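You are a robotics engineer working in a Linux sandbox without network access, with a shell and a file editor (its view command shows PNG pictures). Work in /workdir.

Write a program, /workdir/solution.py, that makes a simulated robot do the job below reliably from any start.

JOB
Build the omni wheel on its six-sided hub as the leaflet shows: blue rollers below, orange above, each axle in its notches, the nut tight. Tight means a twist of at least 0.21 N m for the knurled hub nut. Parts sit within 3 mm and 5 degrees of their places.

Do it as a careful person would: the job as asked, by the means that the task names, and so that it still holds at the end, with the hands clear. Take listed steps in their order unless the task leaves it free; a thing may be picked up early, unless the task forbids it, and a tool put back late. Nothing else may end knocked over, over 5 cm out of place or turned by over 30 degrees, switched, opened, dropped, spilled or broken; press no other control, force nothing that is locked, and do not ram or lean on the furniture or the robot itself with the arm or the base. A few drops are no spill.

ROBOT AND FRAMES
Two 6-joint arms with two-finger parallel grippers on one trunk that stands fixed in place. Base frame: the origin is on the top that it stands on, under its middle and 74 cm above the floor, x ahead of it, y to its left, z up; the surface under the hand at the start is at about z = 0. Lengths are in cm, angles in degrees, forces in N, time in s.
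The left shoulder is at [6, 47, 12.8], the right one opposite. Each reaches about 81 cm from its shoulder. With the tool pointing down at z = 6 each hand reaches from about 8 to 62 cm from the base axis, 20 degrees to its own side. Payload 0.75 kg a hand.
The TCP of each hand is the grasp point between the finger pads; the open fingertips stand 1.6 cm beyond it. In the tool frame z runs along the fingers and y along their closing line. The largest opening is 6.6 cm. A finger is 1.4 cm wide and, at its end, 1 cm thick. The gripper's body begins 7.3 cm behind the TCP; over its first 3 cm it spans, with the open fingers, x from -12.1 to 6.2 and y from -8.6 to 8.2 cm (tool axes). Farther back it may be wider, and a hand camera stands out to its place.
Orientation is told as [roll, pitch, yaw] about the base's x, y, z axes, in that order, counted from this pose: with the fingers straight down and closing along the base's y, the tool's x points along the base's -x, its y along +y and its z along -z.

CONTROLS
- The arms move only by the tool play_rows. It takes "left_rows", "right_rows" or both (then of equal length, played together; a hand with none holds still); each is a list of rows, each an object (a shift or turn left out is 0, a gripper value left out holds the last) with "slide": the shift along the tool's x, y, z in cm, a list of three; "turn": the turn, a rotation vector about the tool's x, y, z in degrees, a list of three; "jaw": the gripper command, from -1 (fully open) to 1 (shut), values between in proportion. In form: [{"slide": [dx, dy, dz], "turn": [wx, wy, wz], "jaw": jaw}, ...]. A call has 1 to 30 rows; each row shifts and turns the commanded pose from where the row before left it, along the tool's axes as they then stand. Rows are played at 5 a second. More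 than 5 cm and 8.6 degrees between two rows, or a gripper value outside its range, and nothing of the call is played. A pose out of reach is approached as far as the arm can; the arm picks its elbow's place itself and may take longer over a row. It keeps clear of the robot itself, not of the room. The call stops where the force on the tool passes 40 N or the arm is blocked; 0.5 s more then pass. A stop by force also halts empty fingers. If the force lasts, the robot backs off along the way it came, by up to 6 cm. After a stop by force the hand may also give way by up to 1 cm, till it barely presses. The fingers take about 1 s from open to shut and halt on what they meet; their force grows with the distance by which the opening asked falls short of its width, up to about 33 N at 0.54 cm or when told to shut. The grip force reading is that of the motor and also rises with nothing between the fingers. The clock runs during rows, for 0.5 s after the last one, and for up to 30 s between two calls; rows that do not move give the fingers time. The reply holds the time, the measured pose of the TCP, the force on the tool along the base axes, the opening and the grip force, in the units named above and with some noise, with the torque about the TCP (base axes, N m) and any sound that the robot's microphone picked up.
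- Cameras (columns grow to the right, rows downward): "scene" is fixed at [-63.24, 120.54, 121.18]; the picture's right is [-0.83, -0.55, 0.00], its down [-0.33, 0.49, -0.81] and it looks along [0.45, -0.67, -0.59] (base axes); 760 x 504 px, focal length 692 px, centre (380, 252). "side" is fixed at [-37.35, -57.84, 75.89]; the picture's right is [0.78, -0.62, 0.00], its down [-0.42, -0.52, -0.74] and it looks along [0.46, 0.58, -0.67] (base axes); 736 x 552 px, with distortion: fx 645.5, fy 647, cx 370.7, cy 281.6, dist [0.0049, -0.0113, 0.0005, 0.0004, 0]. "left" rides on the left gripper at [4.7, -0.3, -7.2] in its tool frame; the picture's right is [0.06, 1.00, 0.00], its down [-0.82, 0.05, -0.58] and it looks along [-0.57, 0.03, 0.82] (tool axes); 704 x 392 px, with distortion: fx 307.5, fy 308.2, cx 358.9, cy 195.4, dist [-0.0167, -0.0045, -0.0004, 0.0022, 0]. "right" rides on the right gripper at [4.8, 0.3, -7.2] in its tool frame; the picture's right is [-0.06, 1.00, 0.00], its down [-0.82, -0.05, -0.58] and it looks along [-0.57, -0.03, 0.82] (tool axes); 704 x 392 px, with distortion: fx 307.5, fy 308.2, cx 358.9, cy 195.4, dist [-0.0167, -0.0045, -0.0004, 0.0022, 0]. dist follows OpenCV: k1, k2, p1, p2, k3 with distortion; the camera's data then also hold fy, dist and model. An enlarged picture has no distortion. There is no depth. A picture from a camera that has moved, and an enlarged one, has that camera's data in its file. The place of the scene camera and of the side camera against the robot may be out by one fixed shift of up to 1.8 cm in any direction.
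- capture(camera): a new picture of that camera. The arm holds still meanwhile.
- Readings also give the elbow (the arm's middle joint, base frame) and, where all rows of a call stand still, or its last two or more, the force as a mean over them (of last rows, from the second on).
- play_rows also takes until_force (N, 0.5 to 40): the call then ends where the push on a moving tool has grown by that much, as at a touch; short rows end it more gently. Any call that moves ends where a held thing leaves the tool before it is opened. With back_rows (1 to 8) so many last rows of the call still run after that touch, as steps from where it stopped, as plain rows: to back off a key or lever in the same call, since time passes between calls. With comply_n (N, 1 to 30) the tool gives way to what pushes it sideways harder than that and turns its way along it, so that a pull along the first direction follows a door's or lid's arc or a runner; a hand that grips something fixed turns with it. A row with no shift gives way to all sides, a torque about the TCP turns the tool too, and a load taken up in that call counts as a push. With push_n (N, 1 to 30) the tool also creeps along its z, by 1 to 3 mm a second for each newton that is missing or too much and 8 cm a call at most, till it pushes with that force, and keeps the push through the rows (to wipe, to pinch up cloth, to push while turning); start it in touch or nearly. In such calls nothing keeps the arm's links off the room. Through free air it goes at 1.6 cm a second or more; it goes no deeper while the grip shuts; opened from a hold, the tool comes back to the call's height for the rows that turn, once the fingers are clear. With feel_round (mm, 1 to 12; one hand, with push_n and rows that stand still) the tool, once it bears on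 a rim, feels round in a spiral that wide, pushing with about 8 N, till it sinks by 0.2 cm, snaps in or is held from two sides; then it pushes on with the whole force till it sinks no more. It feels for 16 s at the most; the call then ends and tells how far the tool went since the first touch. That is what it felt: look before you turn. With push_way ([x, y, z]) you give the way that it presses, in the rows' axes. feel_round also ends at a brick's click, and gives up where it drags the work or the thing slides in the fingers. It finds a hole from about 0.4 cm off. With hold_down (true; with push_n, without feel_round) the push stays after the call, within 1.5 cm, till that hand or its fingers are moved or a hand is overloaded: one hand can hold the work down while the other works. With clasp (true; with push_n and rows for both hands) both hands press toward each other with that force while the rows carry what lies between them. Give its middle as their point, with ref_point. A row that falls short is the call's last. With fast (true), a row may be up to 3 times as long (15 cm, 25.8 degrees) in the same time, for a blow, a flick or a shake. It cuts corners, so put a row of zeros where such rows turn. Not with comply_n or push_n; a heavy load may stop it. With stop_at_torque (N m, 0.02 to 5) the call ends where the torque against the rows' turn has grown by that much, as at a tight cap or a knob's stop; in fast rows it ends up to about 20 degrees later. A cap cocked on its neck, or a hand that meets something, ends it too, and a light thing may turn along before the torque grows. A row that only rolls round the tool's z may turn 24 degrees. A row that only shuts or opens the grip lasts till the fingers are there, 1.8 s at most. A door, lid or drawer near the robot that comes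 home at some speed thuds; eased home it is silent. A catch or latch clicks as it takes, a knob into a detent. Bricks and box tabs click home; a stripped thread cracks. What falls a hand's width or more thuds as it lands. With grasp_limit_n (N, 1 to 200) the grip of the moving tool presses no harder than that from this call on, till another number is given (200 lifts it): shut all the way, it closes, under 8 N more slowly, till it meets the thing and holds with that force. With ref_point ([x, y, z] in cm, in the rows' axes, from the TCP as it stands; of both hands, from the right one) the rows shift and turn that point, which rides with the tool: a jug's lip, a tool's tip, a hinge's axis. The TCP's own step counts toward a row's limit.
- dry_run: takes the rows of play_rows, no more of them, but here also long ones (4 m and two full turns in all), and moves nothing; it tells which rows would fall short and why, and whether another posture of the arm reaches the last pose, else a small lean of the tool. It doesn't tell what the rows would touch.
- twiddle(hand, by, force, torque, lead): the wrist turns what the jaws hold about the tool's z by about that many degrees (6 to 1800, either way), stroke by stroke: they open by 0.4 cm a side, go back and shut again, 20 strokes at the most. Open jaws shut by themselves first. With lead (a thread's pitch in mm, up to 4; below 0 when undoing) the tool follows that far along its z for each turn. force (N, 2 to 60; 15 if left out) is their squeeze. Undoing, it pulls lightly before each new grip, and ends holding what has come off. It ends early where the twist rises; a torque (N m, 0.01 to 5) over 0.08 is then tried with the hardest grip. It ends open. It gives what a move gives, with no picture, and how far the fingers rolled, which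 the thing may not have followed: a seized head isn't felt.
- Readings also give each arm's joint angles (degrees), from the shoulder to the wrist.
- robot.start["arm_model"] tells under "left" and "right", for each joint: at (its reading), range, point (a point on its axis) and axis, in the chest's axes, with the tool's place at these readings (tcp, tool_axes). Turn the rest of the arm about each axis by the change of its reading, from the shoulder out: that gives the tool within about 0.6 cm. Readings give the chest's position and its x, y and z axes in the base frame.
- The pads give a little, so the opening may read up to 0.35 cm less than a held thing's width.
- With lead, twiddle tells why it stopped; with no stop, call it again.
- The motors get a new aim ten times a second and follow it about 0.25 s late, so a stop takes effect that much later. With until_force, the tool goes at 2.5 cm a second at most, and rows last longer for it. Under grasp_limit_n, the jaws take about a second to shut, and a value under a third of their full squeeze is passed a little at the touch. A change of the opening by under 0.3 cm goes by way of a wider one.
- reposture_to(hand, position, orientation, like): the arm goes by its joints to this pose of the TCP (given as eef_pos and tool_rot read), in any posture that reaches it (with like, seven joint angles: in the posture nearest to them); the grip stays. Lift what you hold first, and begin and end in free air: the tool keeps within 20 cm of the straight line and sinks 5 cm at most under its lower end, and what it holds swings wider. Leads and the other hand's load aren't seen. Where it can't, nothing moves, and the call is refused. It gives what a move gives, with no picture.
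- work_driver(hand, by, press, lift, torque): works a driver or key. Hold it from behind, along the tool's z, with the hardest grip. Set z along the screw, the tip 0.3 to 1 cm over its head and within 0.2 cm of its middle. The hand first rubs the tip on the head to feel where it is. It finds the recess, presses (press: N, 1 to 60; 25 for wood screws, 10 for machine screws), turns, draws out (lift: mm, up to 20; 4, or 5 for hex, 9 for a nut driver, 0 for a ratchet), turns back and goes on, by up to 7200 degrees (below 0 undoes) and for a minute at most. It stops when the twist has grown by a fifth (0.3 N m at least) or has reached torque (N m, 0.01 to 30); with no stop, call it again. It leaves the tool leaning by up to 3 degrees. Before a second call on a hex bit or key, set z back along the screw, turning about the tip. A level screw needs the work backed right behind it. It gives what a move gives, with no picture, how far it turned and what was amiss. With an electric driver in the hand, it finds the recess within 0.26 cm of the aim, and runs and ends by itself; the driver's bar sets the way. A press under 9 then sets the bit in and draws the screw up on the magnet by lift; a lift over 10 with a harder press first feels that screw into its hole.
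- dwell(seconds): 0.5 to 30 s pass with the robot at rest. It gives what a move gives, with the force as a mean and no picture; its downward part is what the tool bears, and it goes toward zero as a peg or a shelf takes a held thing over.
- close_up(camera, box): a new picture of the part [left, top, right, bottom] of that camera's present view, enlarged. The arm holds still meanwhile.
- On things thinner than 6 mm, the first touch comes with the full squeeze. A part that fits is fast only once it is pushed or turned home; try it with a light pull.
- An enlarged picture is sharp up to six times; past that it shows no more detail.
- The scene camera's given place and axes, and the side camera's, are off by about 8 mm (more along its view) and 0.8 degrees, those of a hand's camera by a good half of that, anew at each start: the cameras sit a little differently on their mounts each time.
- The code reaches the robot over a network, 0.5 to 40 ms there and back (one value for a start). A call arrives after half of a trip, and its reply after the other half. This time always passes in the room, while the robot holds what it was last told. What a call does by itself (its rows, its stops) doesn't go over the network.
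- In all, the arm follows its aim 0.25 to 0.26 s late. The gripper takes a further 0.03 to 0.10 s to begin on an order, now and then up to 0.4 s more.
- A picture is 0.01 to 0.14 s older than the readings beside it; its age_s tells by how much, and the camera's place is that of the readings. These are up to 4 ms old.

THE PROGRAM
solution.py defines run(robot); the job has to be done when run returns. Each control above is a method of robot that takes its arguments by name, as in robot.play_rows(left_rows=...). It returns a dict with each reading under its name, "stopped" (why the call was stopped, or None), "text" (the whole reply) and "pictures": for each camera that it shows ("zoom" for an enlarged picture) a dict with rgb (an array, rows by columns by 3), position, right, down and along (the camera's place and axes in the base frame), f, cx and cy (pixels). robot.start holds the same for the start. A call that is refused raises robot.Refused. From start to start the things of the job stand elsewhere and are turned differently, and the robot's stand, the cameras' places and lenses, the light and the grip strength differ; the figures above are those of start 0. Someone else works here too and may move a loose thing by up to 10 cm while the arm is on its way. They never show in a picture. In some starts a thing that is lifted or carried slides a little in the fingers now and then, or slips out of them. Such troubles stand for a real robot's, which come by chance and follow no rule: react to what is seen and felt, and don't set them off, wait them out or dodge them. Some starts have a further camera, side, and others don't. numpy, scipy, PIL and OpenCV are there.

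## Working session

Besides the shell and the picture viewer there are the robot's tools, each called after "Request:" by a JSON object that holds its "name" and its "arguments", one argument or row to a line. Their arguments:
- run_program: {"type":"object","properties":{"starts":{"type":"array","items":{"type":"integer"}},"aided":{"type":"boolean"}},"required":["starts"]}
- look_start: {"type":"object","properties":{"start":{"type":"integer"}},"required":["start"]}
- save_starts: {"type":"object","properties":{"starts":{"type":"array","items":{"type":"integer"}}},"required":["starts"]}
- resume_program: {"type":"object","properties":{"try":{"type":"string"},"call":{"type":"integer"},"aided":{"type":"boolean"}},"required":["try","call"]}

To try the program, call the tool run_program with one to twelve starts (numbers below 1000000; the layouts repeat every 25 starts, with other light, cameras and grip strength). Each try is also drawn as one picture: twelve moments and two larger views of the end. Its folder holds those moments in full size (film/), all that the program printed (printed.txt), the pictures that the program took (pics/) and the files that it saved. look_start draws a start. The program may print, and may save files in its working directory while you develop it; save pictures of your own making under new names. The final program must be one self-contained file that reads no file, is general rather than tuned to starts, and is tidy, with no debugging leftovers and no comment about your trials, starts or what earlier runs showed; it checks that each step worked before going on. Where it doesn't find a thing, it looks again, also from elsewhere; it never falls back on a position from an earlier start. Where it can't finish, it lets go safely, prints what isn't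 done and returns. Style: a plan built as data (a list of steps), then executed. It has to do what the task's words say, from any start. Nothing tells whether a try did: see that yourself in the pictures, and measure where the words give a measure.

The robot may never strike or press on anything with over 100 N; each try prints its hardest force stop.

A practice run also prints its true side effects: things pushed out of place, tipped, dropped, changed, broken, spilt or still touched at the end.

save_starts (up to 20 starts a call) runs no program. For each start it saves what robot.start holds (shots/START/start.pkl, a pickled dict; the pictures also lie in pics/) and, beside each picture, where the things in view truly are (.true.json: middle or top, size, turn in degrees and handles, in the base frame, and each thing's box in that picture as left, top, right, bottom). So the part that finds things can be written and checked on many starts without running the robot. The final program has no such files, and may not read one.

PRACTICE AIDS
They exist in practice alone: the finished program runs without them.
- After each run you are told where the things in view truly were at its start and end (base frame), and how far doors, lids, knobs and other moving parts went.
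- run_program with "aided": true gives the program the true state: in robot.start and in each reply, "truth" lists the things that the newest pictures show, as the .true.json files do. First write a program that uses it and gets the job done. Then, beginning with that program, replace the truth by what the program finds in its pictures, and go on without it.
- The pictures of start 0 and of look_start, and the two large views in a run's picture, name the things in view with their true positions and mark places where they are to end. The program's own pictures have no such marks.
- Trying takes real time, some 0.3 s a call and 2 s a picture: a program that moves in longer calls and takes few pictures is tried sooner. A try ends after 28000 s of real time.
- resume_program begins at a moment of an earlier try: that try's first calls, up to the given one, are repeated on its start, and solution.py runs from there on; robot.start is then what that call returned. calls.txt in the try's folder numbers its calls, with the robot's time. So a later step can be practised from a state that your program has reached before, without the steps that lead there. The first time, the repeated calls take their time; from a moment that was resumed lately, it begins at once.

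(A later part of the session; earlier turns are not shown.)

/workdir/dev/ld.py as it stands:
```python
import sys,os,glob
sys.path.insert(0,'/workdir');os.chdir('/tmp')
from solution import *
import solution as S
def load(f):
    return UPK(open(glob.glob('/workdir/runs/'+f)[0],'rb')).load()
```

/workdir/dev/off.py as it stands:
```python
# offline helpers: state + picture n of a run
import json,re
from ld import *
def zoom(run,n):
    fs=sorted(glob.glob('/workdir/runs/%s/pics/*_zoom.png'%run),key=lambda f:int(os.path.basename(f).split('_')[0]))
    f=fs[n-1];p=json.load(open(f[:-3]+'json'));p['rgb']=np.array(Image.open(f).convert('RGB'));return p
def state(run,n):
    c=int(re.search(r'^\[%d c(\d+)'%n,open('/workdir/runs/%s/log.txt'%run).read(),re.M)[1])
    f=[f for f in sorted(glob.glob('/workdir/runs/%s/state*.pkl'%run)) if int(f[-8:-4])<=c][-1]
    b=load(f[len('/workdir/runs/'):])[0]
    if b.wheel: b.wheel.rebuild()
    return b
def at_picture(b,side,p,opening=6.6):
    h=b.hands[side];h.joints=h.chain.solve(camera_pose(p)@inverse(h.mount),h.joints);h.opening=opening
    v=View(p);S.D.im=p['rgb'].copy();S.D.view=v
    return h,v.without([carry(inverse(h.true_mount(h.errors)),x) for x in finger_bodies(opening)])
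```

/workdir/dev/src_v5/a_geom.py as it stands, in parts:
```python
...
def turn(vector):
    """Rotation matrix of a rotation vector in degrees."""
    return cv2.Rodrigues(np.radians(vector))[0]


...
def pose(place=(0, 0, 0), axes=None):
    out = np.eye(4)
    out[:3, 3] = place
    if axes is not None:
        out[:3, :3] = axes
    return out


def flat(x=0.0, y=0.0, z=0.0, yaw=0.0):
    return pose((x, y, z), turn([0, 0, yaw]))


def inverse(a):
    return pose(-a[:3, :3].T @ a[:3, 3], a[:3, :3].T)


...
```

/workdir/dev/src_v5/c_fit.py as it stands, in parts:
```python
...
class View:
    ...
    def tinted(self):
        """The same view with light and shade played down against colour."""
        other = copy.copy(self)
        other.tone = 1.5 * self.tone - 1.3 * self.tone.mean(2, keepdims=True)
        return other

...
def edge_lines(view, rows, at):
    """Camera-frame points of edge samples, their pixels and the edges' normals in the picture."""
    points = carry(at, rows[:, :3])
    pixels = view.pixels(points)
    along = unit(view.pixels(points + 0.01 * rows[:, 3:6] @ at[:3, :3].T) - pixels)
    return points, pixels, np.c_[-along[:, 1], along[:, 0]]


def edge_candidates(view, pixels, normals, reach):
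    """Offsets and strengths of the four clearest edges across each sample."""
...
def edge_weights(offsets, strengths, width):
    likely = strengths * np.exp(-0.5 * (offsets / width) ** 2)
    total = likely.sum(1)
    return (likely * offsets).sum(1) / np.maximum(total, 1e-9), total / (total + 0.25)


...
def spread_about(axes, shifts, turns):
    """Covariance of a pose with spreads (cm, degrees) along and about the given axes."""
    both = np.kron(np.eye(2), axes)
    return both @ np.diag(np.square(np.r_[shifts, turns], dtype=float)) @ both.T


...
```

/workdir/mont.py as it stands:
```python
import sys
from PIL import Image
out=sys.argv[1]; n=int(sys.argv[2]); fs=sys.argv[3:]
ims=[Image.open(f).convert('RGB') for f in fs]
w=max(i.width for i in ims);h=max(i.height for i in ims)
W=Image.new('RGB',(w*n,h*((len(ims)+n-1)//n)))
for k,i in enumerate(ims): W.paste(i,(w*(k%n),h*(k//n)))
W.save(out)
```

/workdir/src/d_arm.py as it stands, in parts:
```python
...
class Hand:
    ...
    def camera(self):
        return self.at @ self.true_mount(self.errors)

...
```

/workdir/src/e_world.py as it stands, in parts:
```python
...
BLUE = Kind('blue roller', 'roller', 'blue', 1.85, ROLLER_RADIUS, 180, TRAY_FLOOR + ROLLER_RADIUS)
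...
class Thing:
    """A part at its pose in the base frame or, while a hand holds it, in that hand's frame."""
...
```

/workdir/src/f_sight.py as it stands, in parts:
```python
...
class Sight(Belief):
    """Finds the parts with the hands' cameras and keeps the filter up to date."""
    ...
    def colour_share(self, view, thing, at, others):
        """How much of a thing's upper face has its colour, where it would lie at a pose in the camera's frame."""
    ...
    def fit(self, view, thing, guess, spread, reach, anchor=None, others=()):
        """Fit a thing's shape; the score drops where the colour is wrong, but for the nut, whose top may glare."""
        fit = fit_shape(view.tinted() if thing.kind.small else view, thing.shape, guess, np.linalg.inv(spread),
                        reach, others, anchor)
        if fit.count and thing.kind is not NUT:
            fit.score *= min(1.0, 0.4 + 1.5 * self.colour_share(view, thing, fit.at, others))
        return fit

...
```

Request:
{"name": "run_program", "arguments": {
  "starts": [73,8,9,10,11,15],
  "aided": true
}}

```text
start 73: the program ran to its end; ended at 1791 s after 1639 calls; force stops 0; side effects: none; picture: runs/046_start73/film.png
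truly, at the start (base frame, cm): six-sided hub middle [18.0, 0.0, 3.5], turned -64.0 degrees; lower carrier middle [19.5, 16.2, 1.2], turned -90.0 degrees; middle carrier middle [14.9, -17.3, 1.6], turned -86.0 degrees; star cover middle [15.7, -29.9, 0.8], turned -86.0 degrees; blue roller middle [6.0, 29.0, 1.5], turned -90.0 degrees; blue roller middle [5.9, 22.0, 1.5], turned -90.0 degrees; blue roller middle [5.9, 15.0, 1.5], turned -90.0 degrees; blue roller middle [10.8, 29.0, 1.5], turned -90.0 degrees; blue roller middle [10.7, 22.0, 1.5], turned -90.0 degrees; blue roller middle [10.7, 15.0, 1.5], turned -90.0 degrees; orange roller middle [1.3, -17.5, 1.5], turned -86.0 degrees; orange roller middle [1.7, -24.5, 1.5], turned -86.0 degrees; orange roller middle [2.1, -31.5, 1.5], turned -86.0 degrees; orange roller middle [6.0, -17.2, 1.5], turned -86.0 degrees; orange roller middle [6.5, -24.2, 1.5], turned -86.0 degrees; orange roller middle [6.9, -31.1, 1.5], turned -86.0 degrees
truly, at the end (base frame, cm): six-sided hub middle [15.7, 0.4, 3.5], turned 49.0 degrees; lower carrier middle [15.7, 0.5, 1.6], turned -69.0 degrees; middle carrier middle [15.7, 0.4, 3.6], turned -9.0 degrees; star cover middle [15.7, 0.4, 5.3], turned -126.0 degrees; blue roller middle [11.8, 1.1, 2.0], turned -99.0 degrees; blue roller middle [18.3, 3.5, 2.0], turned -39.0 degrees; blue roller middle [19.6, -0.2, 2.0], turned 81.0 degrees; blue roller middle [14.3, 4.2, 2.0], turned 21.0 degrees; blue roller middle [13.2, -2.6, 2.0], turned -40.0 degrees; blue roller middle [17.1, -3.3, 2.0], turned 21.0 degrees; orange roller middle [15.2, -3.5, 4.4], turned -9.0 degrees; orange roller middle [12.0, -1.1, 4.4], turned -67.0 degrees; orange roller middle [12.5, 2.8, 4.4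], turned 52.0 degrees; orange roller middle [18.9, -2.0, 4.4], turned 52.0 degrees; orange roller middle [19.4, 1.9, 4.4], turned 112.0 degrees; orange roller middle [16.2, 4.4, 4.4], turned -9.0 degrees
put on the lower carrier: left the tool
put on the lower carrier: left the tool
lay in blue roller 2: left the tool
lay in blue roller 5: left the tool
lay in blue roller 6: left the tool
put on the middle carrier: left the tool
see to a fallen middle carrier: the fingers do not get round the middle carrier
put on the middle carrier: left the tool
lay in orange roller 2: left the tool
lay in orange roller 3: left the tool
lay in orange roller 5: left the tool
put on the star cover: left the tool
put on the star cover: left the tool
start the nut: left the tool
start the nut: the hub nut is nowhere to be seen
start the nut: the hub nut is no longer where it was
start the nut: left the tool
start the nut: the hub nut cannot be reached
The wheel is built and its nut is tight.

start 8: the program ran to its end; ended at 879 s after 873 calls; force stops 0; side effects: none; picture: runs/046_start8/film.png
truly, at the start (base frame, cm): six-sided hub middle [19.1, -0.9, 3.5], turned -94.0 degrees; lower carrier middle [17.9, 16.6, 1.2], turned -102.0 degrees; middle carrier middle [17.8, -13.9, 1.6], turned -86.0 degrees; star cover middle [18.7, -26.5, 0.8], turned -86.0 degrees; blue roller middle [7.2, 31.9, 1.5], turned -102.0 degrees; blue roller middle [5.8, 25.1, 1.5], turned -102.0 degrees; blue roller middle [4.3, 18.2, 1.5], turned -102.0 degrees; blue roller middle [11.9, 30.9, 1.5], turned -102.0 degrees; blue roller middle [10.5, 24.1, 1.5], turned -102.0 degrees; blue roller middle [9.0, 17.2, 1.5], turned -102.0 degrees; orange roller middle [4.2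, -14.2, 1.5], turned -86.0 degrees; orange roller middle [4.7, -21.1, 1.5], turned -86.0 degrees; orange roller middle [5.2, -28.1, 1.5], turned -86.0 degrees; orange roller middle [9.0, -13.8, 1.5], turned -86.0 degrees; orange roller middle [9.5, -20.8, 1.5], turned -86.0 degrees; orange roller middle [10.0, -27.8, 1.5], turned -86.0 degrees
truly, at the end (base frame, cm): six-sided hub middle [19.0, -1.1, 3.5], turned 137.0 degrees; lower carrier middle [19.0, -1.0, 1.6], turned 136.0 degrees; middle carrier middle [17.8, -13.9, 1.6], turned -86.0 degrees; star cover middle [18.7, -26.5, 0.8], turned -86.0 degrees; blue roller middle [22.8, 0.1, 2.0], turned 107.0 degrees; blue roller middle [21.8, -3.8, 2.0], turned 46.0 degrees; blue roller middle [15.2, -2.2, 2.0], turned 107.0 degrees; blue roller middle [18.0, -4.9, 2.0], turned 166.0 degrees; blue roller middle [20.0, 2.8, 2.0], turned 166.0 degrees; blue roller middle [20.6, -8.7, 1.8], turned -6.0 degrees; orange roller middle [4.2, -14.2, 1.5], turned -86.0 degrees; orange roller middle [4.7, -21.1, 1.5], turned -86.0 degrees; orange roller middle [5.2, -28.1, 1.5], turned -86.0 degrees; orange roller middle [9.0, -13.8, 1.5], turned -86.0 degrees; orange roller middle [9.5, -20.8, 1.5], turned -86.0 degrees; orange roller middle [10.0, -27.8, 1.5], turned -86.0 degrees
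put on the lower carrier: left the tool
put on the lower carrier: left the tool
lay in blue roller 1: left the tool
lay in blue roller 2: left the tool
lay in blue roller 5: left the tool
lay in blue roller 6: the blue roller is no longer where it was
lay in blue roller 6: the blue roller is nowhere to be seen
lay in blue roller 6: the blue roller is nowhere to be seen
lay in blue roller 6: the blue roller is no longer where it was
lay in blue roller 6: the blue roller is nowhere to be seen
lay in blue roller 6: the blue roller is no longer where it was
lay in blue roller 6: the blue roller is nowhere to be seen
lay in blue roller 6: the blue roller is no longer where it was
lay in blue roller 6: the blue roller is no longer where it was
lay in blue roller 6: the blue roller is no longer where it was
lay in blue roller 6: the blue roller is no longer where it was
lay in blue roller 6: the blue roller is no longer where it was
Not done: lay in blue roller 6; check the blue rollers; put on the middle carrier; settle the middle carrier; lay in orange roller 1; lay in orange roller 2; lay in orange roller 3; lay in orange roller 4; lay in orange roller 5; lay in orange roller 6; check the orange rollers; put on the star cover; settle the star cover; start the nut; run the nut down; tighten the nut.

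start 9: the program ran to its end; ended at 1367 s after 1249 calls; force stops 0; side effects: none; picture: runs/046_start9/film.png
truly, at the start (base frame, cm): six-sided hub middle [20.2, 3.7, 3.5], turned -75.0 degrees; lower carrier middle [15.5, 17.2, 1.2], turned -90.0 degrees; middle carrier middle [19.2, -12.7, 1.6], turned -86.0 degrees; star cover middle [20.1, -25.3, 0.8], turned -86.0 degrees; blue roller middle [1.9, 30.1, 1.5], turned -90.0 degrees; blue roller middle [1.9, 23.1, 1.5], turned -90.0 degrees; blue roller middle [1.9, 16.1, 1.5], turned -90.0 degrees; blue roller middle [6.7, 30.0, 1.5], turned -90.0 degrees; blue roller middle [6.7, 23.0, 1.5], turned -90.0 degrees; blue roller middle [6.7, 16.0, 1.5], turned -90.0 degrees; orange roller middle [5.6, -12.9, 1.5], turned -86.0 degrees; orange roller middle [6.1, -19.9, 1.5], turned -86.0 degrees; orange roller middle [6.6, -26.9, 1.5], turned -86.0 degrees; orange roller middle [10.4, -12.6, 1.5], turned -86.0 degrees; orange roller middle [10.9, -19.6, 1.5], turned -86.0 degrees; orange roller middle [11.4, -26.6, 1.5], turned -86.0 degrees
truly, at the end (base frame, cm): six-sided hub middle [17.4, 1.9, 3.5], turned 153.0 degrees; lower carrier middle [17.4, 1.9, 1.6], turned 152.0 degrees; middle carrier middle [17.4, 1.9, 3.6], turned 151.0 degrees; star cover middle [17.4, 1.9, 5.3], turned -89.0 degrees; blue roller middle [17.6, -2.1, 2.0], turned -178.0 degrees; blue roller middle [13.9, 3.8, 2.0], turned 62.0 degrees; blue roller middle [17.3, 6.0, 2.0], turned -178.0 degrees; blue roller middle [21.0, 0.0, 2.0], turned 62.0 degrees; blue roller middle [20.9, 4.0, 2.0], turned 122.0 degrees; blue roller middle [14.0, -0.1, 2.0], turned 122.0 degrees; orange roller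 middle [15.5, -1.7, 4.4], turned 151.0 degrees; orange roller middle [13.4, 1.8, 4.4], turned 91.0 degrees; orange roller middle [15.4, 5.3, 4.4], turned -148.0 degrees; orange roller middle [19.3, 5.4, 4.4], turned 151.0 degrees; orange roller middle [19.4, -1.6, 4.4], turned -149.0 degrees; orange roller middle [21.3, 2.0, 4.4], turned 91.0 degrees
put on the lower carrier: left the tool
put on the lower carrier: left the tool
lay in blue roller 1: left the tool
lay in blue roller 2: left the tool
lay in blue roller 3: left the tool
put on the middle carrier: left the tool
lay in orange roller 1: left the tool
lay in orange roller 3: left the tool
lay in orange roller 6: the fingers do not get round the orange roller
lay in orange roller 6: left the tool
put on the star cover: left the tool
start the nut: left the tool
start the nut: left the tool
The wheel is built and its nut is tight.

start 10: the program ran to its end; ended at 1471 s after 1363 calls; force stops 1, the hardest at 48 N; side effects: none; picture: runs/046_start10/film.png
truly, at the start (base frame, cm): six-sided hub middle [17.5, -0.9, 3.5], turned -86.0 degrees; lower carrier middle [20.6, 15.8, 1.2], turned -85.0 degrees; middle carrier middle [17.7, -18.1, 1.6], turned -93.0 degrees; star cover middle [17.0, -30.7, 0.8], turned -93.0 degrees; blue roller middle [5.9, 27.3, 1.5], turned -85.0 degrees; blue roller middle [6.5, 20.4, 1.5], turned -85.0 degrees; blue roller middle [7.1, 13.4, 1.5], turned -85.0 degrees; blue roller middle [10.7, 27.8, 1.5], turned -85.0 degrees; blue roller middle [11.3, 20.8, 1.5], turned -85.0 degrees; blue roller middle [11.9, 13.8, 1.5], turned -85.0 degrees; orange roller middle [4.1, -16.6, 1.5], turned -93.0 degrees; orange roller middle [3.7, -23.6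, 1.5], turned -93.0 degrees; orange roller middle [3.3, -30.6, 1.5], turned -93.0 degrees; orange roller middle [8.9, -16.9, 1.5], turned -93.0 degrees; orange roller middle [8.5, -23.9, 1.5], turned -93.0 degrees; orange roller middle [8.1, -30.9, 1.5], turned -93.0 degrees
truly, at the end (base frame, cm): six-sided hub middle [17.1, -0.5, 3.5], turned 135.0 degrees; lower carrier middle [17.0, -0.5, 1.6], turned 133.0 degrees; middle carrier middle [17.0, -0.5, 3.6], turned -107.0 degrees; star cover middle [17.0, -0.5, 5.3], turned -106.0 degrees; blue roller middle [14.3, 2.4, 2.0], turned 42.0 degrees; blue roller middle [18.2, 3.3, 2.0], turned 162.0 degrees; blue roller middle [19.8, -3.5, 2.0], turned 43.0 degrees; blue roller middle [15.8, -4.3, 2.0], turned 163.0 degrees; blue roller middle [20.9, 0.3, 2.0], turned 103.0 degrees; blue roller middle [13.1, -1.3, 2.0], turned 103.0 degrees; orange roller middle [18.0, -4.5, 4.4], turned -166.0 degrees; orange roller middle [16.0, 3.4, 4.4], turned -167.0 degrees; orange roller middle [13.2, 0.5, 4.4], turned -107.0 degrees; orange roller middle [20.9, -1.7, 4.4], turned -107.0 degrees; orange roller middle [14.1, -3.2, 4.4], turned -47.0 degrees; orange roller middle [20.0, 2.1, 4.4], turned -47.0 degrees
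put on the lower carrier: left the tool
lay in blue roller 2: left the tool
lay in blue roller 5: left the tool
lay in blue roller 6: left the tool
put on the middle carrier: left the tool
put on the middle carrier: left the tool
lay in orange roller 2: left the tool
lay in orange roller 6: left the tool
put on the star cover: left the tool
see to a fallen star cover: the fingers do not get round the star cover
see to a fallen star cover: stopped in row 1 (right hand): the force on the tool passed its limit at 48 N (the readings are from after the stop); the commanded pose is now the measured one
put on the star cover: left the tool
start the nut: left the tool
start the nut: left the tool
The wheel is built and its nut is tight.

start 11: the program ran to its end; ended at 837 s after 803 calls; force stops 0; side effects: none; picture: runs/046_start11/film.png
truly, at the start (base frame, cm): six-sided hub middle [16.7, 2.9, 3.5], turned -115.0 degrees; lower carrier middle [19.8, 21.3, 1.2], turned -74.0 degrees; middle carrier middle [19.9, -16.1, 1.6], turned -92.0 degrees; star cover middle [19.3, -28.7, 0.8], turned -92.0 degrees; blue roller middle [3.2, 29.9, 1.5], turned -74.0 degrees; blue roller middle [5.1, 23.1, 1.5], turned -74.0 degrees; blue roller middle [7.1, 16.4, 1.5], turned -74.0 degrees; blue roller middle [7.8, 31.2, 1.5], turned -74.0 degrees; blue roller middle [9.8, 24.5, 1.5], turned -74.0 degrees; blue roller middle [11.7, 17.7, 1.5], turned -74.0 degrees; orange roller middle [6.3, -14.8, 1.5], turned -92.0 degrees; orange roller middle [6.0, -21.8, 1.5], turned -92.0 degrees; orange roller middle [5.7, -28.8, 1.5], turned -92.0 degrees; orange roller middle [11.1, -15.0, 1.5], turned -92.0 degrees; orange roller middle [10.8, -22.0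, 1.5], turned -92.0 degrees; orange roller middle [10.5, -29.0, 1.5], turned -92.0 degrees
truly, at the end (base frame, cm): six-sided hub middle [17.8, 3.1, 3.5], turned -92.0 degrees; lower carrier middle [17.8, 3.1, 1.6], turned -149.0 degrees; middle carrier middle [19.9, -16.1, 1.6], turned -92.0 degrees; star cover middle [19.3, -28.7, 0.8], turned -92.0 degrees; blue roller middle [3.2, 29.9, 1.5], turned -74.0 degrees; blue roller middle [5.1, 23.2, 1.5], turned -74.0 degrees; blue roller middle [24.7, -2.1, 1.1], turned -143.0 degrees; blue roller middle [7.8, 31.2, 1.5], turned -74.0 degrees; blue roller middle [21.2, 1.2, 2.6], turned -119.0 degrees; blue roller middle [21.8, 5.6, 2.6], turned -58.0 degrees; orange roller middle [6.3, -14.8, 1.5], turned -92.0 degrees; orange roller middle [6.0, -21.8, 1.5], turned -92.0 degrees; orange roller middle [5.7, -28.8, 1.5], turned -92.0 degrees; orange roller middle [11.1, -15.0, 1.5], turned -92.0 degrees; orange roller middle [10.8, -22.0, 1.5], turned -92.0 degrees; orange roller middle [10.5, -29.0, 1.5], turned -92.0 degrees
put on the lower carrier: left the tool
put on the lower carrier: the wheel is no longer where it was
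put on the lower carrier: left the tool
put on the lower carrier: the lower carrier is nowhere to be seen
lay in blue roller 1: left the tool
lay in blue roller 1: left the tool
lay in blue roller 1: the wheel is no longer where it was
lay in blue roller 1: left the tool
lay in blue roller 1: the fingers do not get round the blue roller
lay in blue roller 1: the wheel is no longer where it was
lay in blue roller 1: one blue roller is not in its notches
lay in blue roller 1: the blue roller cannot be reached
lay in blue roller 1: one blue roller is not in its notches
lay in blue roller 1: the wheel is no longer where it was
lay in blue roller 1: one blue roller is not in its notches
lay in blue roller 1: the blue roller cannot be reached
Not done: lay in blue roller 1; lay in blue roller 2; lay in blue roller 3; lay in blue roller 4; lay in blue roller 5; lay in blue roller 6; check the blue rollers; put on the middle carrier; settle the middle carrier; lay in orange roller 1; lay in orange roller 2; lay in orange roller 3; lay in orange roller 4; lay in orange roller 5; lay in orange roller 6; check the orange rollers; put on the star cover; settle the star cover; start the nut; run the nut down; tighten the nut.

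start 15: the program ran to its end; ended at 1623 s after 1434 calls; force stops 0; side effects: none; picture: runs/046_start15/film.png
truly, at the start (base frame, cm): six-sided hub middle [20.2, 1.0, 3.5], turned -112.0 degrees; lower carrier middle [17.9, 18.9, 1.2], turned -77.0 degrees; middle carrier middle [19.4, -14.0, 1.6], turned -95.0 degrees; star cover middle [18.3, -26.6, 0.8], turned -95.0 degrees; blue roller middle [1.8, 28.4, 1.5], turned -77.0 degrees; blue roller middle [3.3, 21.6, 1.5], turned -77.0 degrees; blue roller middle [4.9, 14.7, 1.5], turned -77.0 degrees; blue roller middle [6.4, 29.5, 1.5], turned -77.0 degrees; blue roller middle [8.0, 22.6, 1.5], turned -77.0 degrees; blue roller middle [9.6, 15.8, 1.5], turned -77.0 degrees; orange roller middle [6.0, -12.1, 1.5], turned -95.0 degrees; orange roller middle [5.3, -19.1, 1.5], turned -95.0 degrees; orange roller middle [4.7, -26.1, 1.5], turned -95.0 degrees; orange roller middle [10.7, -12.5, 1.5], turned -95.0 degrees; orange roller middle [10.1, -19.5, 1.5], turned -95.0 degrees; orange roller middle [9.5, -26.5, 1.5], turned -95.0 degrees
truly, at the end (base frame, cm): six-sided hub middle [20.3, 0.9, 3.5], turned 100.0 degrees; lower carrier middle [20.3, 0.9, 1.6], turned 41.0 degrees; middle carrier middle [20.3, 0.9, 3.6], turned -19.0 degrees; star cover middle [20.3, 0.9, 5.3], turned -79.0 degrees; blue roller middle [16.6, 2.2, 2.0], turned 71.0 degrees; blue roller middle [21.1, -3.1, 2.0], turned -169.0 degrees; blue roller middle [17.3, -1.7, 2.0], turned 131.0 degrees; blue roller middle [24.1, -0.5, 2.0], turned 71.0 degrees; blue roller middle [19.6, 4.8, 2.0], turned -169.0 degrees; blue roller middle [23.3, 3.5, 2.0], turned 131.0 degrees; orange roller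 middle [16.4, 0.1, 4.4], turned 101.0 degrees; orange roller middle [22.9, -2.1, 4.4], turned -139.0 degrees; orange roller middle [19.1, -2.9, 4.4], turned -19.0 degrees; orange roller middle [24.2, 1.6, 4.4], turned 101.0 degrees; orange roller middle [21.6, 4.6, 4.4], turned 161.0 degrees; orange roller middle [17.6, 3.8, 4.4], turned 41.0 degrees
put on the lower carrier: left the tool
put on the lower carrier: left the tool
lay in blue roller 1: left the tool
lay in blue roller 2: left the tool
lay in blue roller 2: the blue roller is no longer where it was
lay in blue roller 2: left the tool
lay in blue roller 2: the fingers do not get round the blue roller
lay in blue roller 2: the blue roller cannot be reached
lay in blue roller 2: the wheel is no longer where it was
put on the middle carrier: left the tool
put on the middle carrier: left the tool
lay in orange roller 5: left the tool
put on the star cover: left the tool
start the nut: left the tool
start the nut: the fingers do not get round the hub nut
start the nut: left the tool
The wheel is built and its nut is tight.
```

```bash
cd /workdir && grep -n -B14 "Trouble lay in blue roller 6" runs/046_start8/log.txt | head -18 | cut -c1-170; echo; grep -E "NOTE|Trouble|TRUTH|TWIST" runs/046_start11/log.txt | head -24 | cut -c1-170
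```

```text
566-[92 c484 t489] TRUTH hub [19.  -1.1  3.5] 137.0 0 [('low', 'r0.1', 1.6, 136.0, 0), ('blu', 'r4.0', 2.0, 106.0, 10), ('blu', 'r3.9', 2.0, 46.0, 149), ('blu', 'r4.0', 2
567-[92 c487 t493]  move l [16. 28. 20.] yaw -90 miss [-0.02 -0.04 -0.11]
568-[93 c488 t493] survey {'lower carrier': [], 'blue roller': [], 'hub nut': [[20.4, 28.1]], 'middle carrier': [[18.4, -14.0]], 'star cover': [[19.2, -26.7]], 'orange ro
569-[93 c491 t495]  move l [ 6. 25. 20.] yaw -90 miss [-0.08 -0.01 -0.03]
570-[94 c492 t495] survey {'lower carrier': [], 'blue roller': [], 'hub nut': [[20.4, 28.1]], 'middle carrier': [[18.4, -14.0]], 'star cover': [[19.2, -26.7]], 'orange ro
571-[94 c495 t498]  move l [17.  8. 20.] yaw -90 miss [ 0.03  0.11 -0.15]
572-[95 c496 t498] survey {'lower carrier': [], 'blue roller': [[20.6, -9.2]], 'hub nut': [[20.4, 28.1]], 'middle carrier': [[18.4, -14.0]], 'star cover': [[19.2, -26.7]]
573-[95 c499 t502]  move l [21.1 -9.   6.8] yaw -160 miss [0.13 0.03 0.1 ]
574-[96 c500 t502]    recognise blue roller  [0.44 0.51 0.46 0.31 0.32 0.32 0.32 0.55 0.52 0.55] 1.7s
575-[96 c500 t502]    fit 0.53 n252 inn [-0.    0.   -0.   -1.07 -0.55 -0.15] sd [1.01 0.95 0.64 7.07]
576-[96 c500 t502] inspect blue roller True [20.56 -8.71  1.88] -1.9
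577-[96 c500 t502]   neighbours 6 tilt 6.5
578-[96 c503 t508]  move l [20.5 -8.7  3.8] yaw 178 miss [-0.28 -0.08  0.05]
579-[97 c504 t508]    track blue roller False [0.4] 0.3s
580:[97 c504 t508] Trouble lay in blue roller 6 Trouble('the blue roller is no longer where it was') | grasp:1407 < pick:1429 < put_roller:1745
--
598-[103 c533 t534]    recognise blue roller  [0.4  0.42 0.41 0.37 0.32 0.33 0.35 0.35 0.39 0.42] 1.7s
599-[103 c533 t534] inspect blue roller False [20.7  -9.37  1.54] -90.0

[7 c37 t27] TRUTH hub [16.7  2.9  3.5] -115.0 0 []
[14 c72 t53] TRUTH hub [16.7  2.9  3.5] -115.0 0 []
[18 c88 t64] TRUTH hub [16.7  2.9  3.5] -115.0 0 []
[21 c108 t89] NOTE DROP lower carrier at [17.02  2.73  7.98]
[21 c109 t95] Trouble put on the lower carrier Stopped('left the tool') | move:719 < carry_over:1506 < put_plate:1653
[21 c109 t95] TRUTH hub [16.7  2.9  3.5] -115.0 0 [('low', 'r0.3', 8.3, -55.0, 0)]
[21 c119 t108] TRUTH hub [16.7  2.9  3.5] -115.0 0 []
[22 c123 t110] Trouble put on the lower carrier Trouble('the wheel is no longer where it was') | lose_wheel:1315 < visit_wheel:1321 < put_plate:1650
[22 c123 t110] TRUTH hub [16.7  2.9  3.5] -115.0 0 [('low', 'r3.2', 11.2, -61.0, 0)]
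[22 c123 t110] TRUTH hub [16.7  2.9  3.5] -115.0 0 [('low', 'r3.2', 11.2, -61.0, 0)]
[27 c143 t125] TRUTH hub [16.7  2.9  3.5] -115.0 0 []
[32 c169 t153] NOTE DROP lower carrier at [16.7   2.73  7.9 ]
[32 c170 t154] Trouble put on the lower carrier Stopped('left the tool') | move:719 < carry_over:1506 < put_plate:1653
[32 c170 t154] TRUTH hub [16.7  2.9  3.5] -115.0 0 []
[32 c174 t160] TRUTH hub [16.7  2.9  3.5] -115.0 0 []
[34 c183 t179] NOTE askew True [14.55 -8.49  1.41] tilt 15.9 15.1s
[36 c200 t205] NOTE laid aside
[36 c200 t205] TRUTH hub [16.7  2.9  3.5] -115.0 0 []
[39 c212 t212] TRUTH hub [16.7  2.9  3.5] -115.0 0 []
[48 c251 t250] Trouble put on the lower carrier Trouble('the lower carrier is nowhere to be seen') | find:1293 < pick:1428 < put_plate:1651
[48 c251 t250] TRUTH hub [16.7  2.9  3.5] -115.0 0 []
[48 c251 t250] TRUTH hub [16.7  2.9  3.5] -115.0 0 []
[54 c284 t295] TWIST [0.05 0.01] [0.89 0.89 0.55] 156
[54 c287 t300] TRUTH hub [17.2  2.8  3.5] -116.0 0 [('low', 'r0.1', 1.6, -175.0, 180)]
```

```bash
cd /workdir && python mont.py v/m.png 3 runs/046_start8/p096.jpg runs/046_start8/p097.jpg runs/046_start8/p103.jpg; for s in 73 9 10 15; do echo == $s; grep -E "NOTE (ask|laid)|Trouble" runs/046_start$s/log.txt | grep -v "left the tool" | cut -c1-140; done
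```

```text
== 73
[23 c117 t102] NOTE askew True [20.68  4.25  0.75] tilt 7.2 11.8s
[25 c134 t126] NOTE laid aside
[33 c175 t172] NOTE askew True [19.7   9.93  1.2 ] tilt 8.3 13.1s
[35 c192 t197] NOTE laid aside
[100 c537 t550] NOTE askew True [17.51 -5.73  2.03] tilt 23.6 12.9s
[101 c550 t570] Trouble see to a fallen middle carrier Trouble('the fingers do not get round the middle carrier') | grasp:1409 < recover_pla
[103 c561 t590] NOTE askew True [18.05 -5.84  1.78] tilt 20.8 14.1s
[105 c578 t615] NOTE laid aside
[116 c643 t691] NOTE askew True [24.42 -2.09  1.54] tilt 16.0 14.1s
[118 c660 t719] NOTE laid aside
[202 c1151 t1220] NOTE askew True [16.77 -8.85  0.7 ] tilt 8.8 41.7s
[204 c1168 t1246] NOTE laid aside
[213 c1219 t1305] NOTE askew True [ 16.37 -17.96   0.38] tilt 0.3 12.9s
[242 c1363 t1432] Trouble start the nut Trouble('the hub nut is nowhere to be seen') | find:1293 < pick:1428 < start_nut:1801
[250 c1397 t1456] Trouble start the nut Trouble('the hub nut is no longer where it was') | grasp:1407 < pick:1429 < start_nut:1801
[261 c1466 t1517] Trouble start the nut OutOfReach('the hub nut cannot be reached') | grasp:1402 < pick:1429 < start_nut:1801
== 9
[25 c131 t124] NOTE askew True [17.3  10.98  1.2 ] tilt 8.0 14.0s
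[27 c148 t149] NOTE laid aside
[36 c194 t204] NOTE askew True [18.35  1.34  0.98] tilt 0.4 12.5s
[104 c542 t550] NOTE askew True [17.23  1.44  2.47] tilt 0.0 13.2s
[157 c830 t851] Trouble lay in orange roller 6 Trouble('the fingers do not get round the orange roller') | grasp:1409 < pick:1429 < put_roll
[160 c863 t891] NOTE laid aside
[181 c983 t1029] NOTE askew True [18.13  1.63  4.82] tilt 0.1 13.3s
== 10
[24 c122 t112] NOTE askew True [17.94 -0.91  0.89] tilt 0.2 13.1s
[63 c322 t301] NOTE laid aside
[102 c524 t507] NOTE askew True [ 17.74 -17.38   0.4 ] tilt 0.2 13.1s
[111 c578 t571] NOTE askew True [17.3  -0.19  2.54] tilt 0.3 14.0s
[173 c920 t913] NOTE askew True [18.86 -0.2   6.61] tilt 23.1 16.8s
[174 c933 t934] Trouble see to a fallen star cover Trouble('the fingers do not get round the star cover') | grasp:1409 < recover_plate:1623
[176 c944 t953] NOTE askew True [18.83 -0.65  6.61] tilt 22.8 13.3s
[178 c959 t975] Trouble see to a fallen star cover Stopped('stopped in row 1 (right hand): the force on the tool passed its limit at 48 N (t
[180 c971 t996] NOTE askew True [ 17.06 -30.82   0.39] tilt 0.1 12.8s
[189 c1019 t1056] NOTE askew True [ 16.65 -31.26   0.39] tilt 0.1 12.8s
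== 15
[23 c117 t106] NOTE askew True [20.16 12.69  1.22] tilt 8.3 14.1s
[25 c134 t130] NOTE laid aside
[33 c175 t176] NOTE askew True [20.4  11.07  1.01] tilt 10.0 12.9s
[35 c192 t200] NOTE laid aside
[58 c316 t309] Trouble lay in blue roller 2 Trouble('the blue roller is no longer where it was') | grasp:1407 < pick:1429 < put_roller:1745
[69 c391 t394] Trouble lay in blue roller 2 Trouble('the fingers do not get round the blue roller') | grasp:1409 < pick:1429 < put_roller:17
[71 c419 t424] NOTE laid aside
[72 c423 t427] Trouble lay in blue roller 2 OutOfReach('the blue roller cannot be reached') | grasp:1402 < pick:1429 < put_roller:1745
[80 c488 t512] Trouble lay in blue roller 2 Trouble('the wheel is no longer where it was') | lose_wheel:1315 < see_both:1528 < lower_roller:
[117 c681 t729] NOTE askew True [19.91 -5.63  1.95] tilt 17.9 13.9s
[119 c698 t753] NOTE laid aside
[128 c749 t813] NOTE askew True [19.52 -8.76  1.  ] tilt 6.5 14.9s
[130 c766 t838] NOTE laid aside
[194 c1082 t1184] NOTE askew True [21.83  0.99  4.85] tilt 0.1 12.9s
[212 c1185 t1275] Trouble start the nut Trouble('the fingers do not get round the hub nut') | grasp:1409 < pick:1429 < start_nut:1801
```

View /workdir/v/m.png

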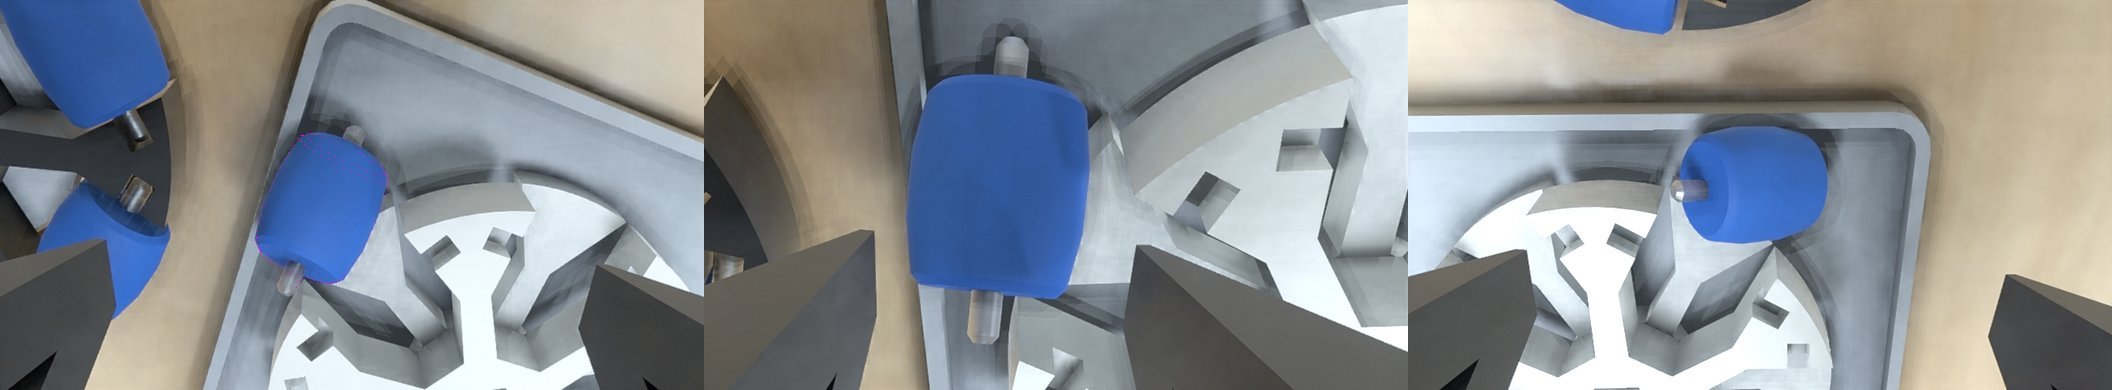

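```bash
cd /workdir && cat > dev/sc.py <<'EOF'
import re,glob,sys,numpy as np,collections
for d in sorted(sum([glob.glob('/workdir/runs/%s_*'%r) for r in sys.argv[1:]],[])):
    S=collections.defaultdict(list)
    for l in open(d+'/log.txt'):
        m=re.search(r'(recognise|track) (\w+)[a-z ]*?(True|False)? *\[([\d. ]+)\]',l)
        if m and m[2] in('blue','orange','hub'): S[m[2][0]+m[1][0]].append(max(map(float,m[4].split())))
    print(d.split('/')[-1].ljust(12),' '.join('%s %.2f/%.2f'%(k,min(v),np.median(v)) for k,v in sorted(S.items())))
EOF
python dev/sc.py 041 043 046; cat > dev/t31.py <<'EOF'
from off import *
b=state('046_start8',96);ims=[]
for n in (96,97,103):
    p=zoom('046_start8',n);h,v=at_picture(b,0,p,6.6 if n!=97 else 3.3);t=Thing(BLUE,pose(),None)
    best=None
    for yaw in (-15,0,15):
      for tl in (0,15,-15,30,-30):
        g=inverse(h.camera)@flat(20.6,-8.7,1.8,-6+yaw)@pose(axes=turn([0,tl,0]))
        f=Sight.fit(b,v,t,g,spread_about(g[:3,:3],[1,1,1],[3,10,10]),.4)
        if best is None or f.score>best.score: best=f
    at=h.camera@best.at;print(n,best.score,at[:3,3],at[:3,0],b.colour_share(v,t,best.at,()))
    im=p['rgb'].copy();vt=v.tinted();pts,px,nm=edge_lines(vt,best.rows,best.at);o,s=edge_candidates(vt,px,nm,3);w=edge_weights(o,s,1.2)[1]
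    for q,x in zip(px,w): cv2.circle(im,tuple(np.round(q).astype(int)),1,(0,255,0) if x>.4 else (255,0,0),-1)
    ims.append(im)
Image.fromarray(np.hstack([i[:388] for i in ims])).save('/workdir/v/m.png')
EOF
cd dev; python t31.py
```

```text
041_start0   br 0.77/0.85 bt 0.73/0.80 hr 0.81/0.90 ht 0.89/0.94 or 0.82/0.85 ot 0.72/0.83
041_start13  br 0.84/0.88 bt 0.73/0.83 hr 0.85/0.93 ht 0.94/0.96 or 0.82/0.85 ot 0.80/0.86
041_start16  br 0.85/0.88 bt 0.76/0.83 hr 0.79/0.90 ht 0.86/0.93 or 0.83/0.84 ot 0.81/0.88
041_start18  br 0.89/0.90 bt 0.70/0.83 hr 0.82/0.91 ht 0.90/0.96 or 0.81/0.83 ot 0.74/0.84
041_start24  br 0.82/0.89 bt 0.75/0.83 hr 0.82/0.91 ht 0.92/0.95 or 0.83/0.84 ot 0.78/0.86
041_start4   br 0.87/0.89 bt 0.69/0.82 hr 0.84/0.92 ht 0.92/0.95 or 0.81/0.82 ot 0.74/0.85
041_start5   br 0.86/0.88 bt 0.76/0.84 hr 0.84/0.92 ht 0.91/0.95 or 0.73/0.83 ot 0.72/0.86
041_start6   br 0.84/0.88 bt 0.72/0.83 hr 0.84/0.92 ht 0.95/0.95 or 0.72/0.84 ot 0.70/0.87
043_start26  br 0.84/0.86 bt 0.75/0.83 hr 0.82/0.91 ht 0.93/0.94 or 0.72/0.82 ot 0.70/0.86
043_start28  br 0.85/0.88 bt 0.75/0.85 hr 0.82/0.91 ht 0.87/0.95 or 0.84/0.86 ot 0.77/0.88
043_start33  br 0.84/0.88 bt 0.76/0.81 hr 0.28/0.30 or 0.86/0.86 ot 0.78/0.86
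043_start34  br 0.88/0.89 bt 0.68/0.83 hr 0.28/0.37 ht 0.89/0.94 or 0.70/0.82 ot 0.73/0.86
043_start35  br 0.89/0.90 bt 0.73/0.82 hr 0.79/0.90 ht 0.94/0.96 or 0.81/0.82 ot 0.77/0.86
043_start36  br 0.87/0.88 bt 0.77/0.81 hr 0.87/0.94 ht 0.93/0.95 or 0.82/0.84 ot 0.79/0.86
043_start40  br 0.87/0.89 bt 0.74/0.83 hr 0.83/0.92 ht 0.90/0.94 or 0.74/0.87 ot 0.73/0.86
043_start42  br 0.86/0.89 bt 0.72/0.82 hr 0.33/0.59 ht 0.89/0.92 or 0.82/0.83 ot 0.79/0.87
043_start44  br 0.83/0.86 bt 0.76/0.80 hr 0.82/0.91 ht 0.90/0.93 or 0.83/0.84 ot 0.81/0.86
043_start45  br 0.88/0.88 bt 0.73/0.82 hr 0.29/0.30 ht 0.90/0.96 or 0.72/0.86 ot 0.79/0.86
046_start10  br 0.83/0.85 bt 0.73/0.80 hr 0.49/0.98 ht 0.87/0.96 or 0.74/0.85 ot 0.81/0.85
046_start11  br 0.75/0.87 bt 0.73/0.80 hr 0.85/0.85
046_start15  br 0.67/0.86 bt 0.06/0.82 hr 0.41/0.75 ht 0.79/0.94 or 0.81/0.82 ot 0.80/0.86
046_start73  br 0.87/0.88 bt 0.80/0.84 hr 0.29/0.55 ht 0.24/0.93 or 0.80/0.84 ot 0.73/0.86
046_start8   br 0.42/0.52 bt 0.25/0.81 hr 0.81/0.81
046_start9   br 0.86/0.88 bt 0.77/0.84 hr 0.86/1.00 ht 0.94/0.97 or 0.77/0.82 ot 0.76/0.85
96 0.8413309771565554 [20.17 -8.92  1.91] [ 0.8  -0.09 -0.59] 1.0
97 0.8225801132898616 [20.2  -8.86  2.02] [ 0.82 -0.08 -0.57] 1.0
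103 0.8897150445417864 [20.35 -8.96  1.88] [ 0.81 -0.09 -0.59] 1.0
```

View /workdir/v/m.png

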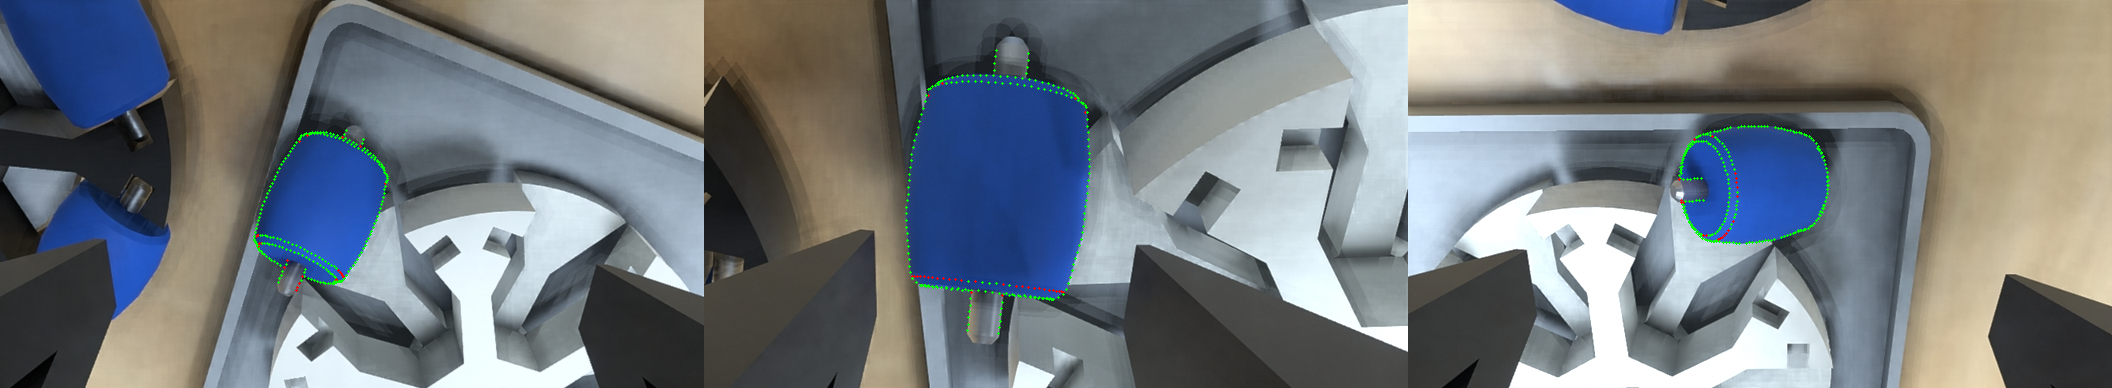

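```bash
cd /workdir && grep -E "NOTE DROP hub|(recognise|inspect|track) hub nut|Trouble start" runs/046_start73/log.txt | cut -c1-150 | head -40
```

```text
[226 c1285 t1369]    recognise hub nut  [0.99] 0.1s
[226 c1285 t1369] inspect hub nut True [20.53 27.76  0.35] -88.7
[227 c1289 t1373]    track hub nut True [0.99] 0.1s
[227 c1295 t1381] NOTE DROP hub nut at [17.35  0.54  8.99]
[227 c1296 t1382] Trouble start the nut Stopped('left the tool') | move:719 < carry_over:1506 < start_nut:1803
[236 c1339 t1412]    recognise hub nut  [0.   0.   0.   0.   0.   0.   0.41 0.33 0.41] 0.3s
[236 c1339 t1412] inspect hub nut False [17.23 -0.35  5.74] -90.0
[237 c1343 t1414]    recognise hub nut  [0.49 0.   0.4  0.   0.   0.  ] 0.4s
[237 c1343 t1414] inspect hub nut False [18.51 -3.97  0.44] -90.0
[239 c1351 t1422]    recognise hub nut  [0.   0.   0.   0.   0.   0.   0.   0.   0.29] 0.3s
[239 c1351 t1422] inspect hub nut False [16.45 -0.64  5.74] -90.0
[242 c1363 t1432] Trouble start the nut Trouble('the hub nut is nowhere to be seen') | find:1293 < pick:1428 < start_nut:1801
[248 c1389 t1448]    recognise hub nut  [0.   0.   0.   0.   0.   0.   0.46 0.   0.42] 0.3s
[248 c1389 t1448] inspect hub nut False [17.25 -0.34  5.74] -90.0
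[249 c1393 t1450]    recognise hub nut  [0.52 0.   0.37 0.   0.58 0.  ] 0.4s
[249 c1393 t1450] inspect hub nut True [21.17 -2.2  -0.88] -96.7
[250 c1397 t1456]    track hub nut False [0.24] 0.2s
[250 c1397 t1456] Trouble start the nut Trouble('the hub nut is no longer where it was') | grasp:1407 < pick:1429 < start_nut:1801
[255 c1425 t1482]    recognise hub nut  [0.89] 0.1s
[255 c1425 t1482] inspect hub nut True [17.02  0.73  6.41] 86.4
[256 c1429 t1486]    track hub nut True [0.97] 0.1s
[256 c1435 t1494] NOTE DROP hub nut at [16.93  0.91  8.86]
[256 c1436 t1496] Trouble start the nut Stopped('left the tool') | move:719 < carry_over:1506 < start_nut:1803
[261 c1466 t1517]    recognise hub nut  [0.   0.47 0.53] 0.2s
[261 c1466 t1517] inspect hub nut True [16.59  2.62 -0.34] 84.7
[261 c1466 t1517] Trouble start the nut OutOfReach('the hub nut cannot be reached') | grasp:1402 < pick:1429 < start_nut:1801
[264 c1483 t1529]    recognise hub nut  [0.44 1.  ] 0.2s
[264 c1483 t1529] inspect hub nut True [13.17  8.11  0.2 ] -84.5
[265 c1487 t1534]    track hub nut True [0.91] 0.1s
[266 c1494 t1543]    track hub nut True [0.93] 0.1s
[267 c1499 t1549]    track hub nut True [0.87] 0.1s
[268 c1501 t1550]    track hub nut True [0.95] 0.1s
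```

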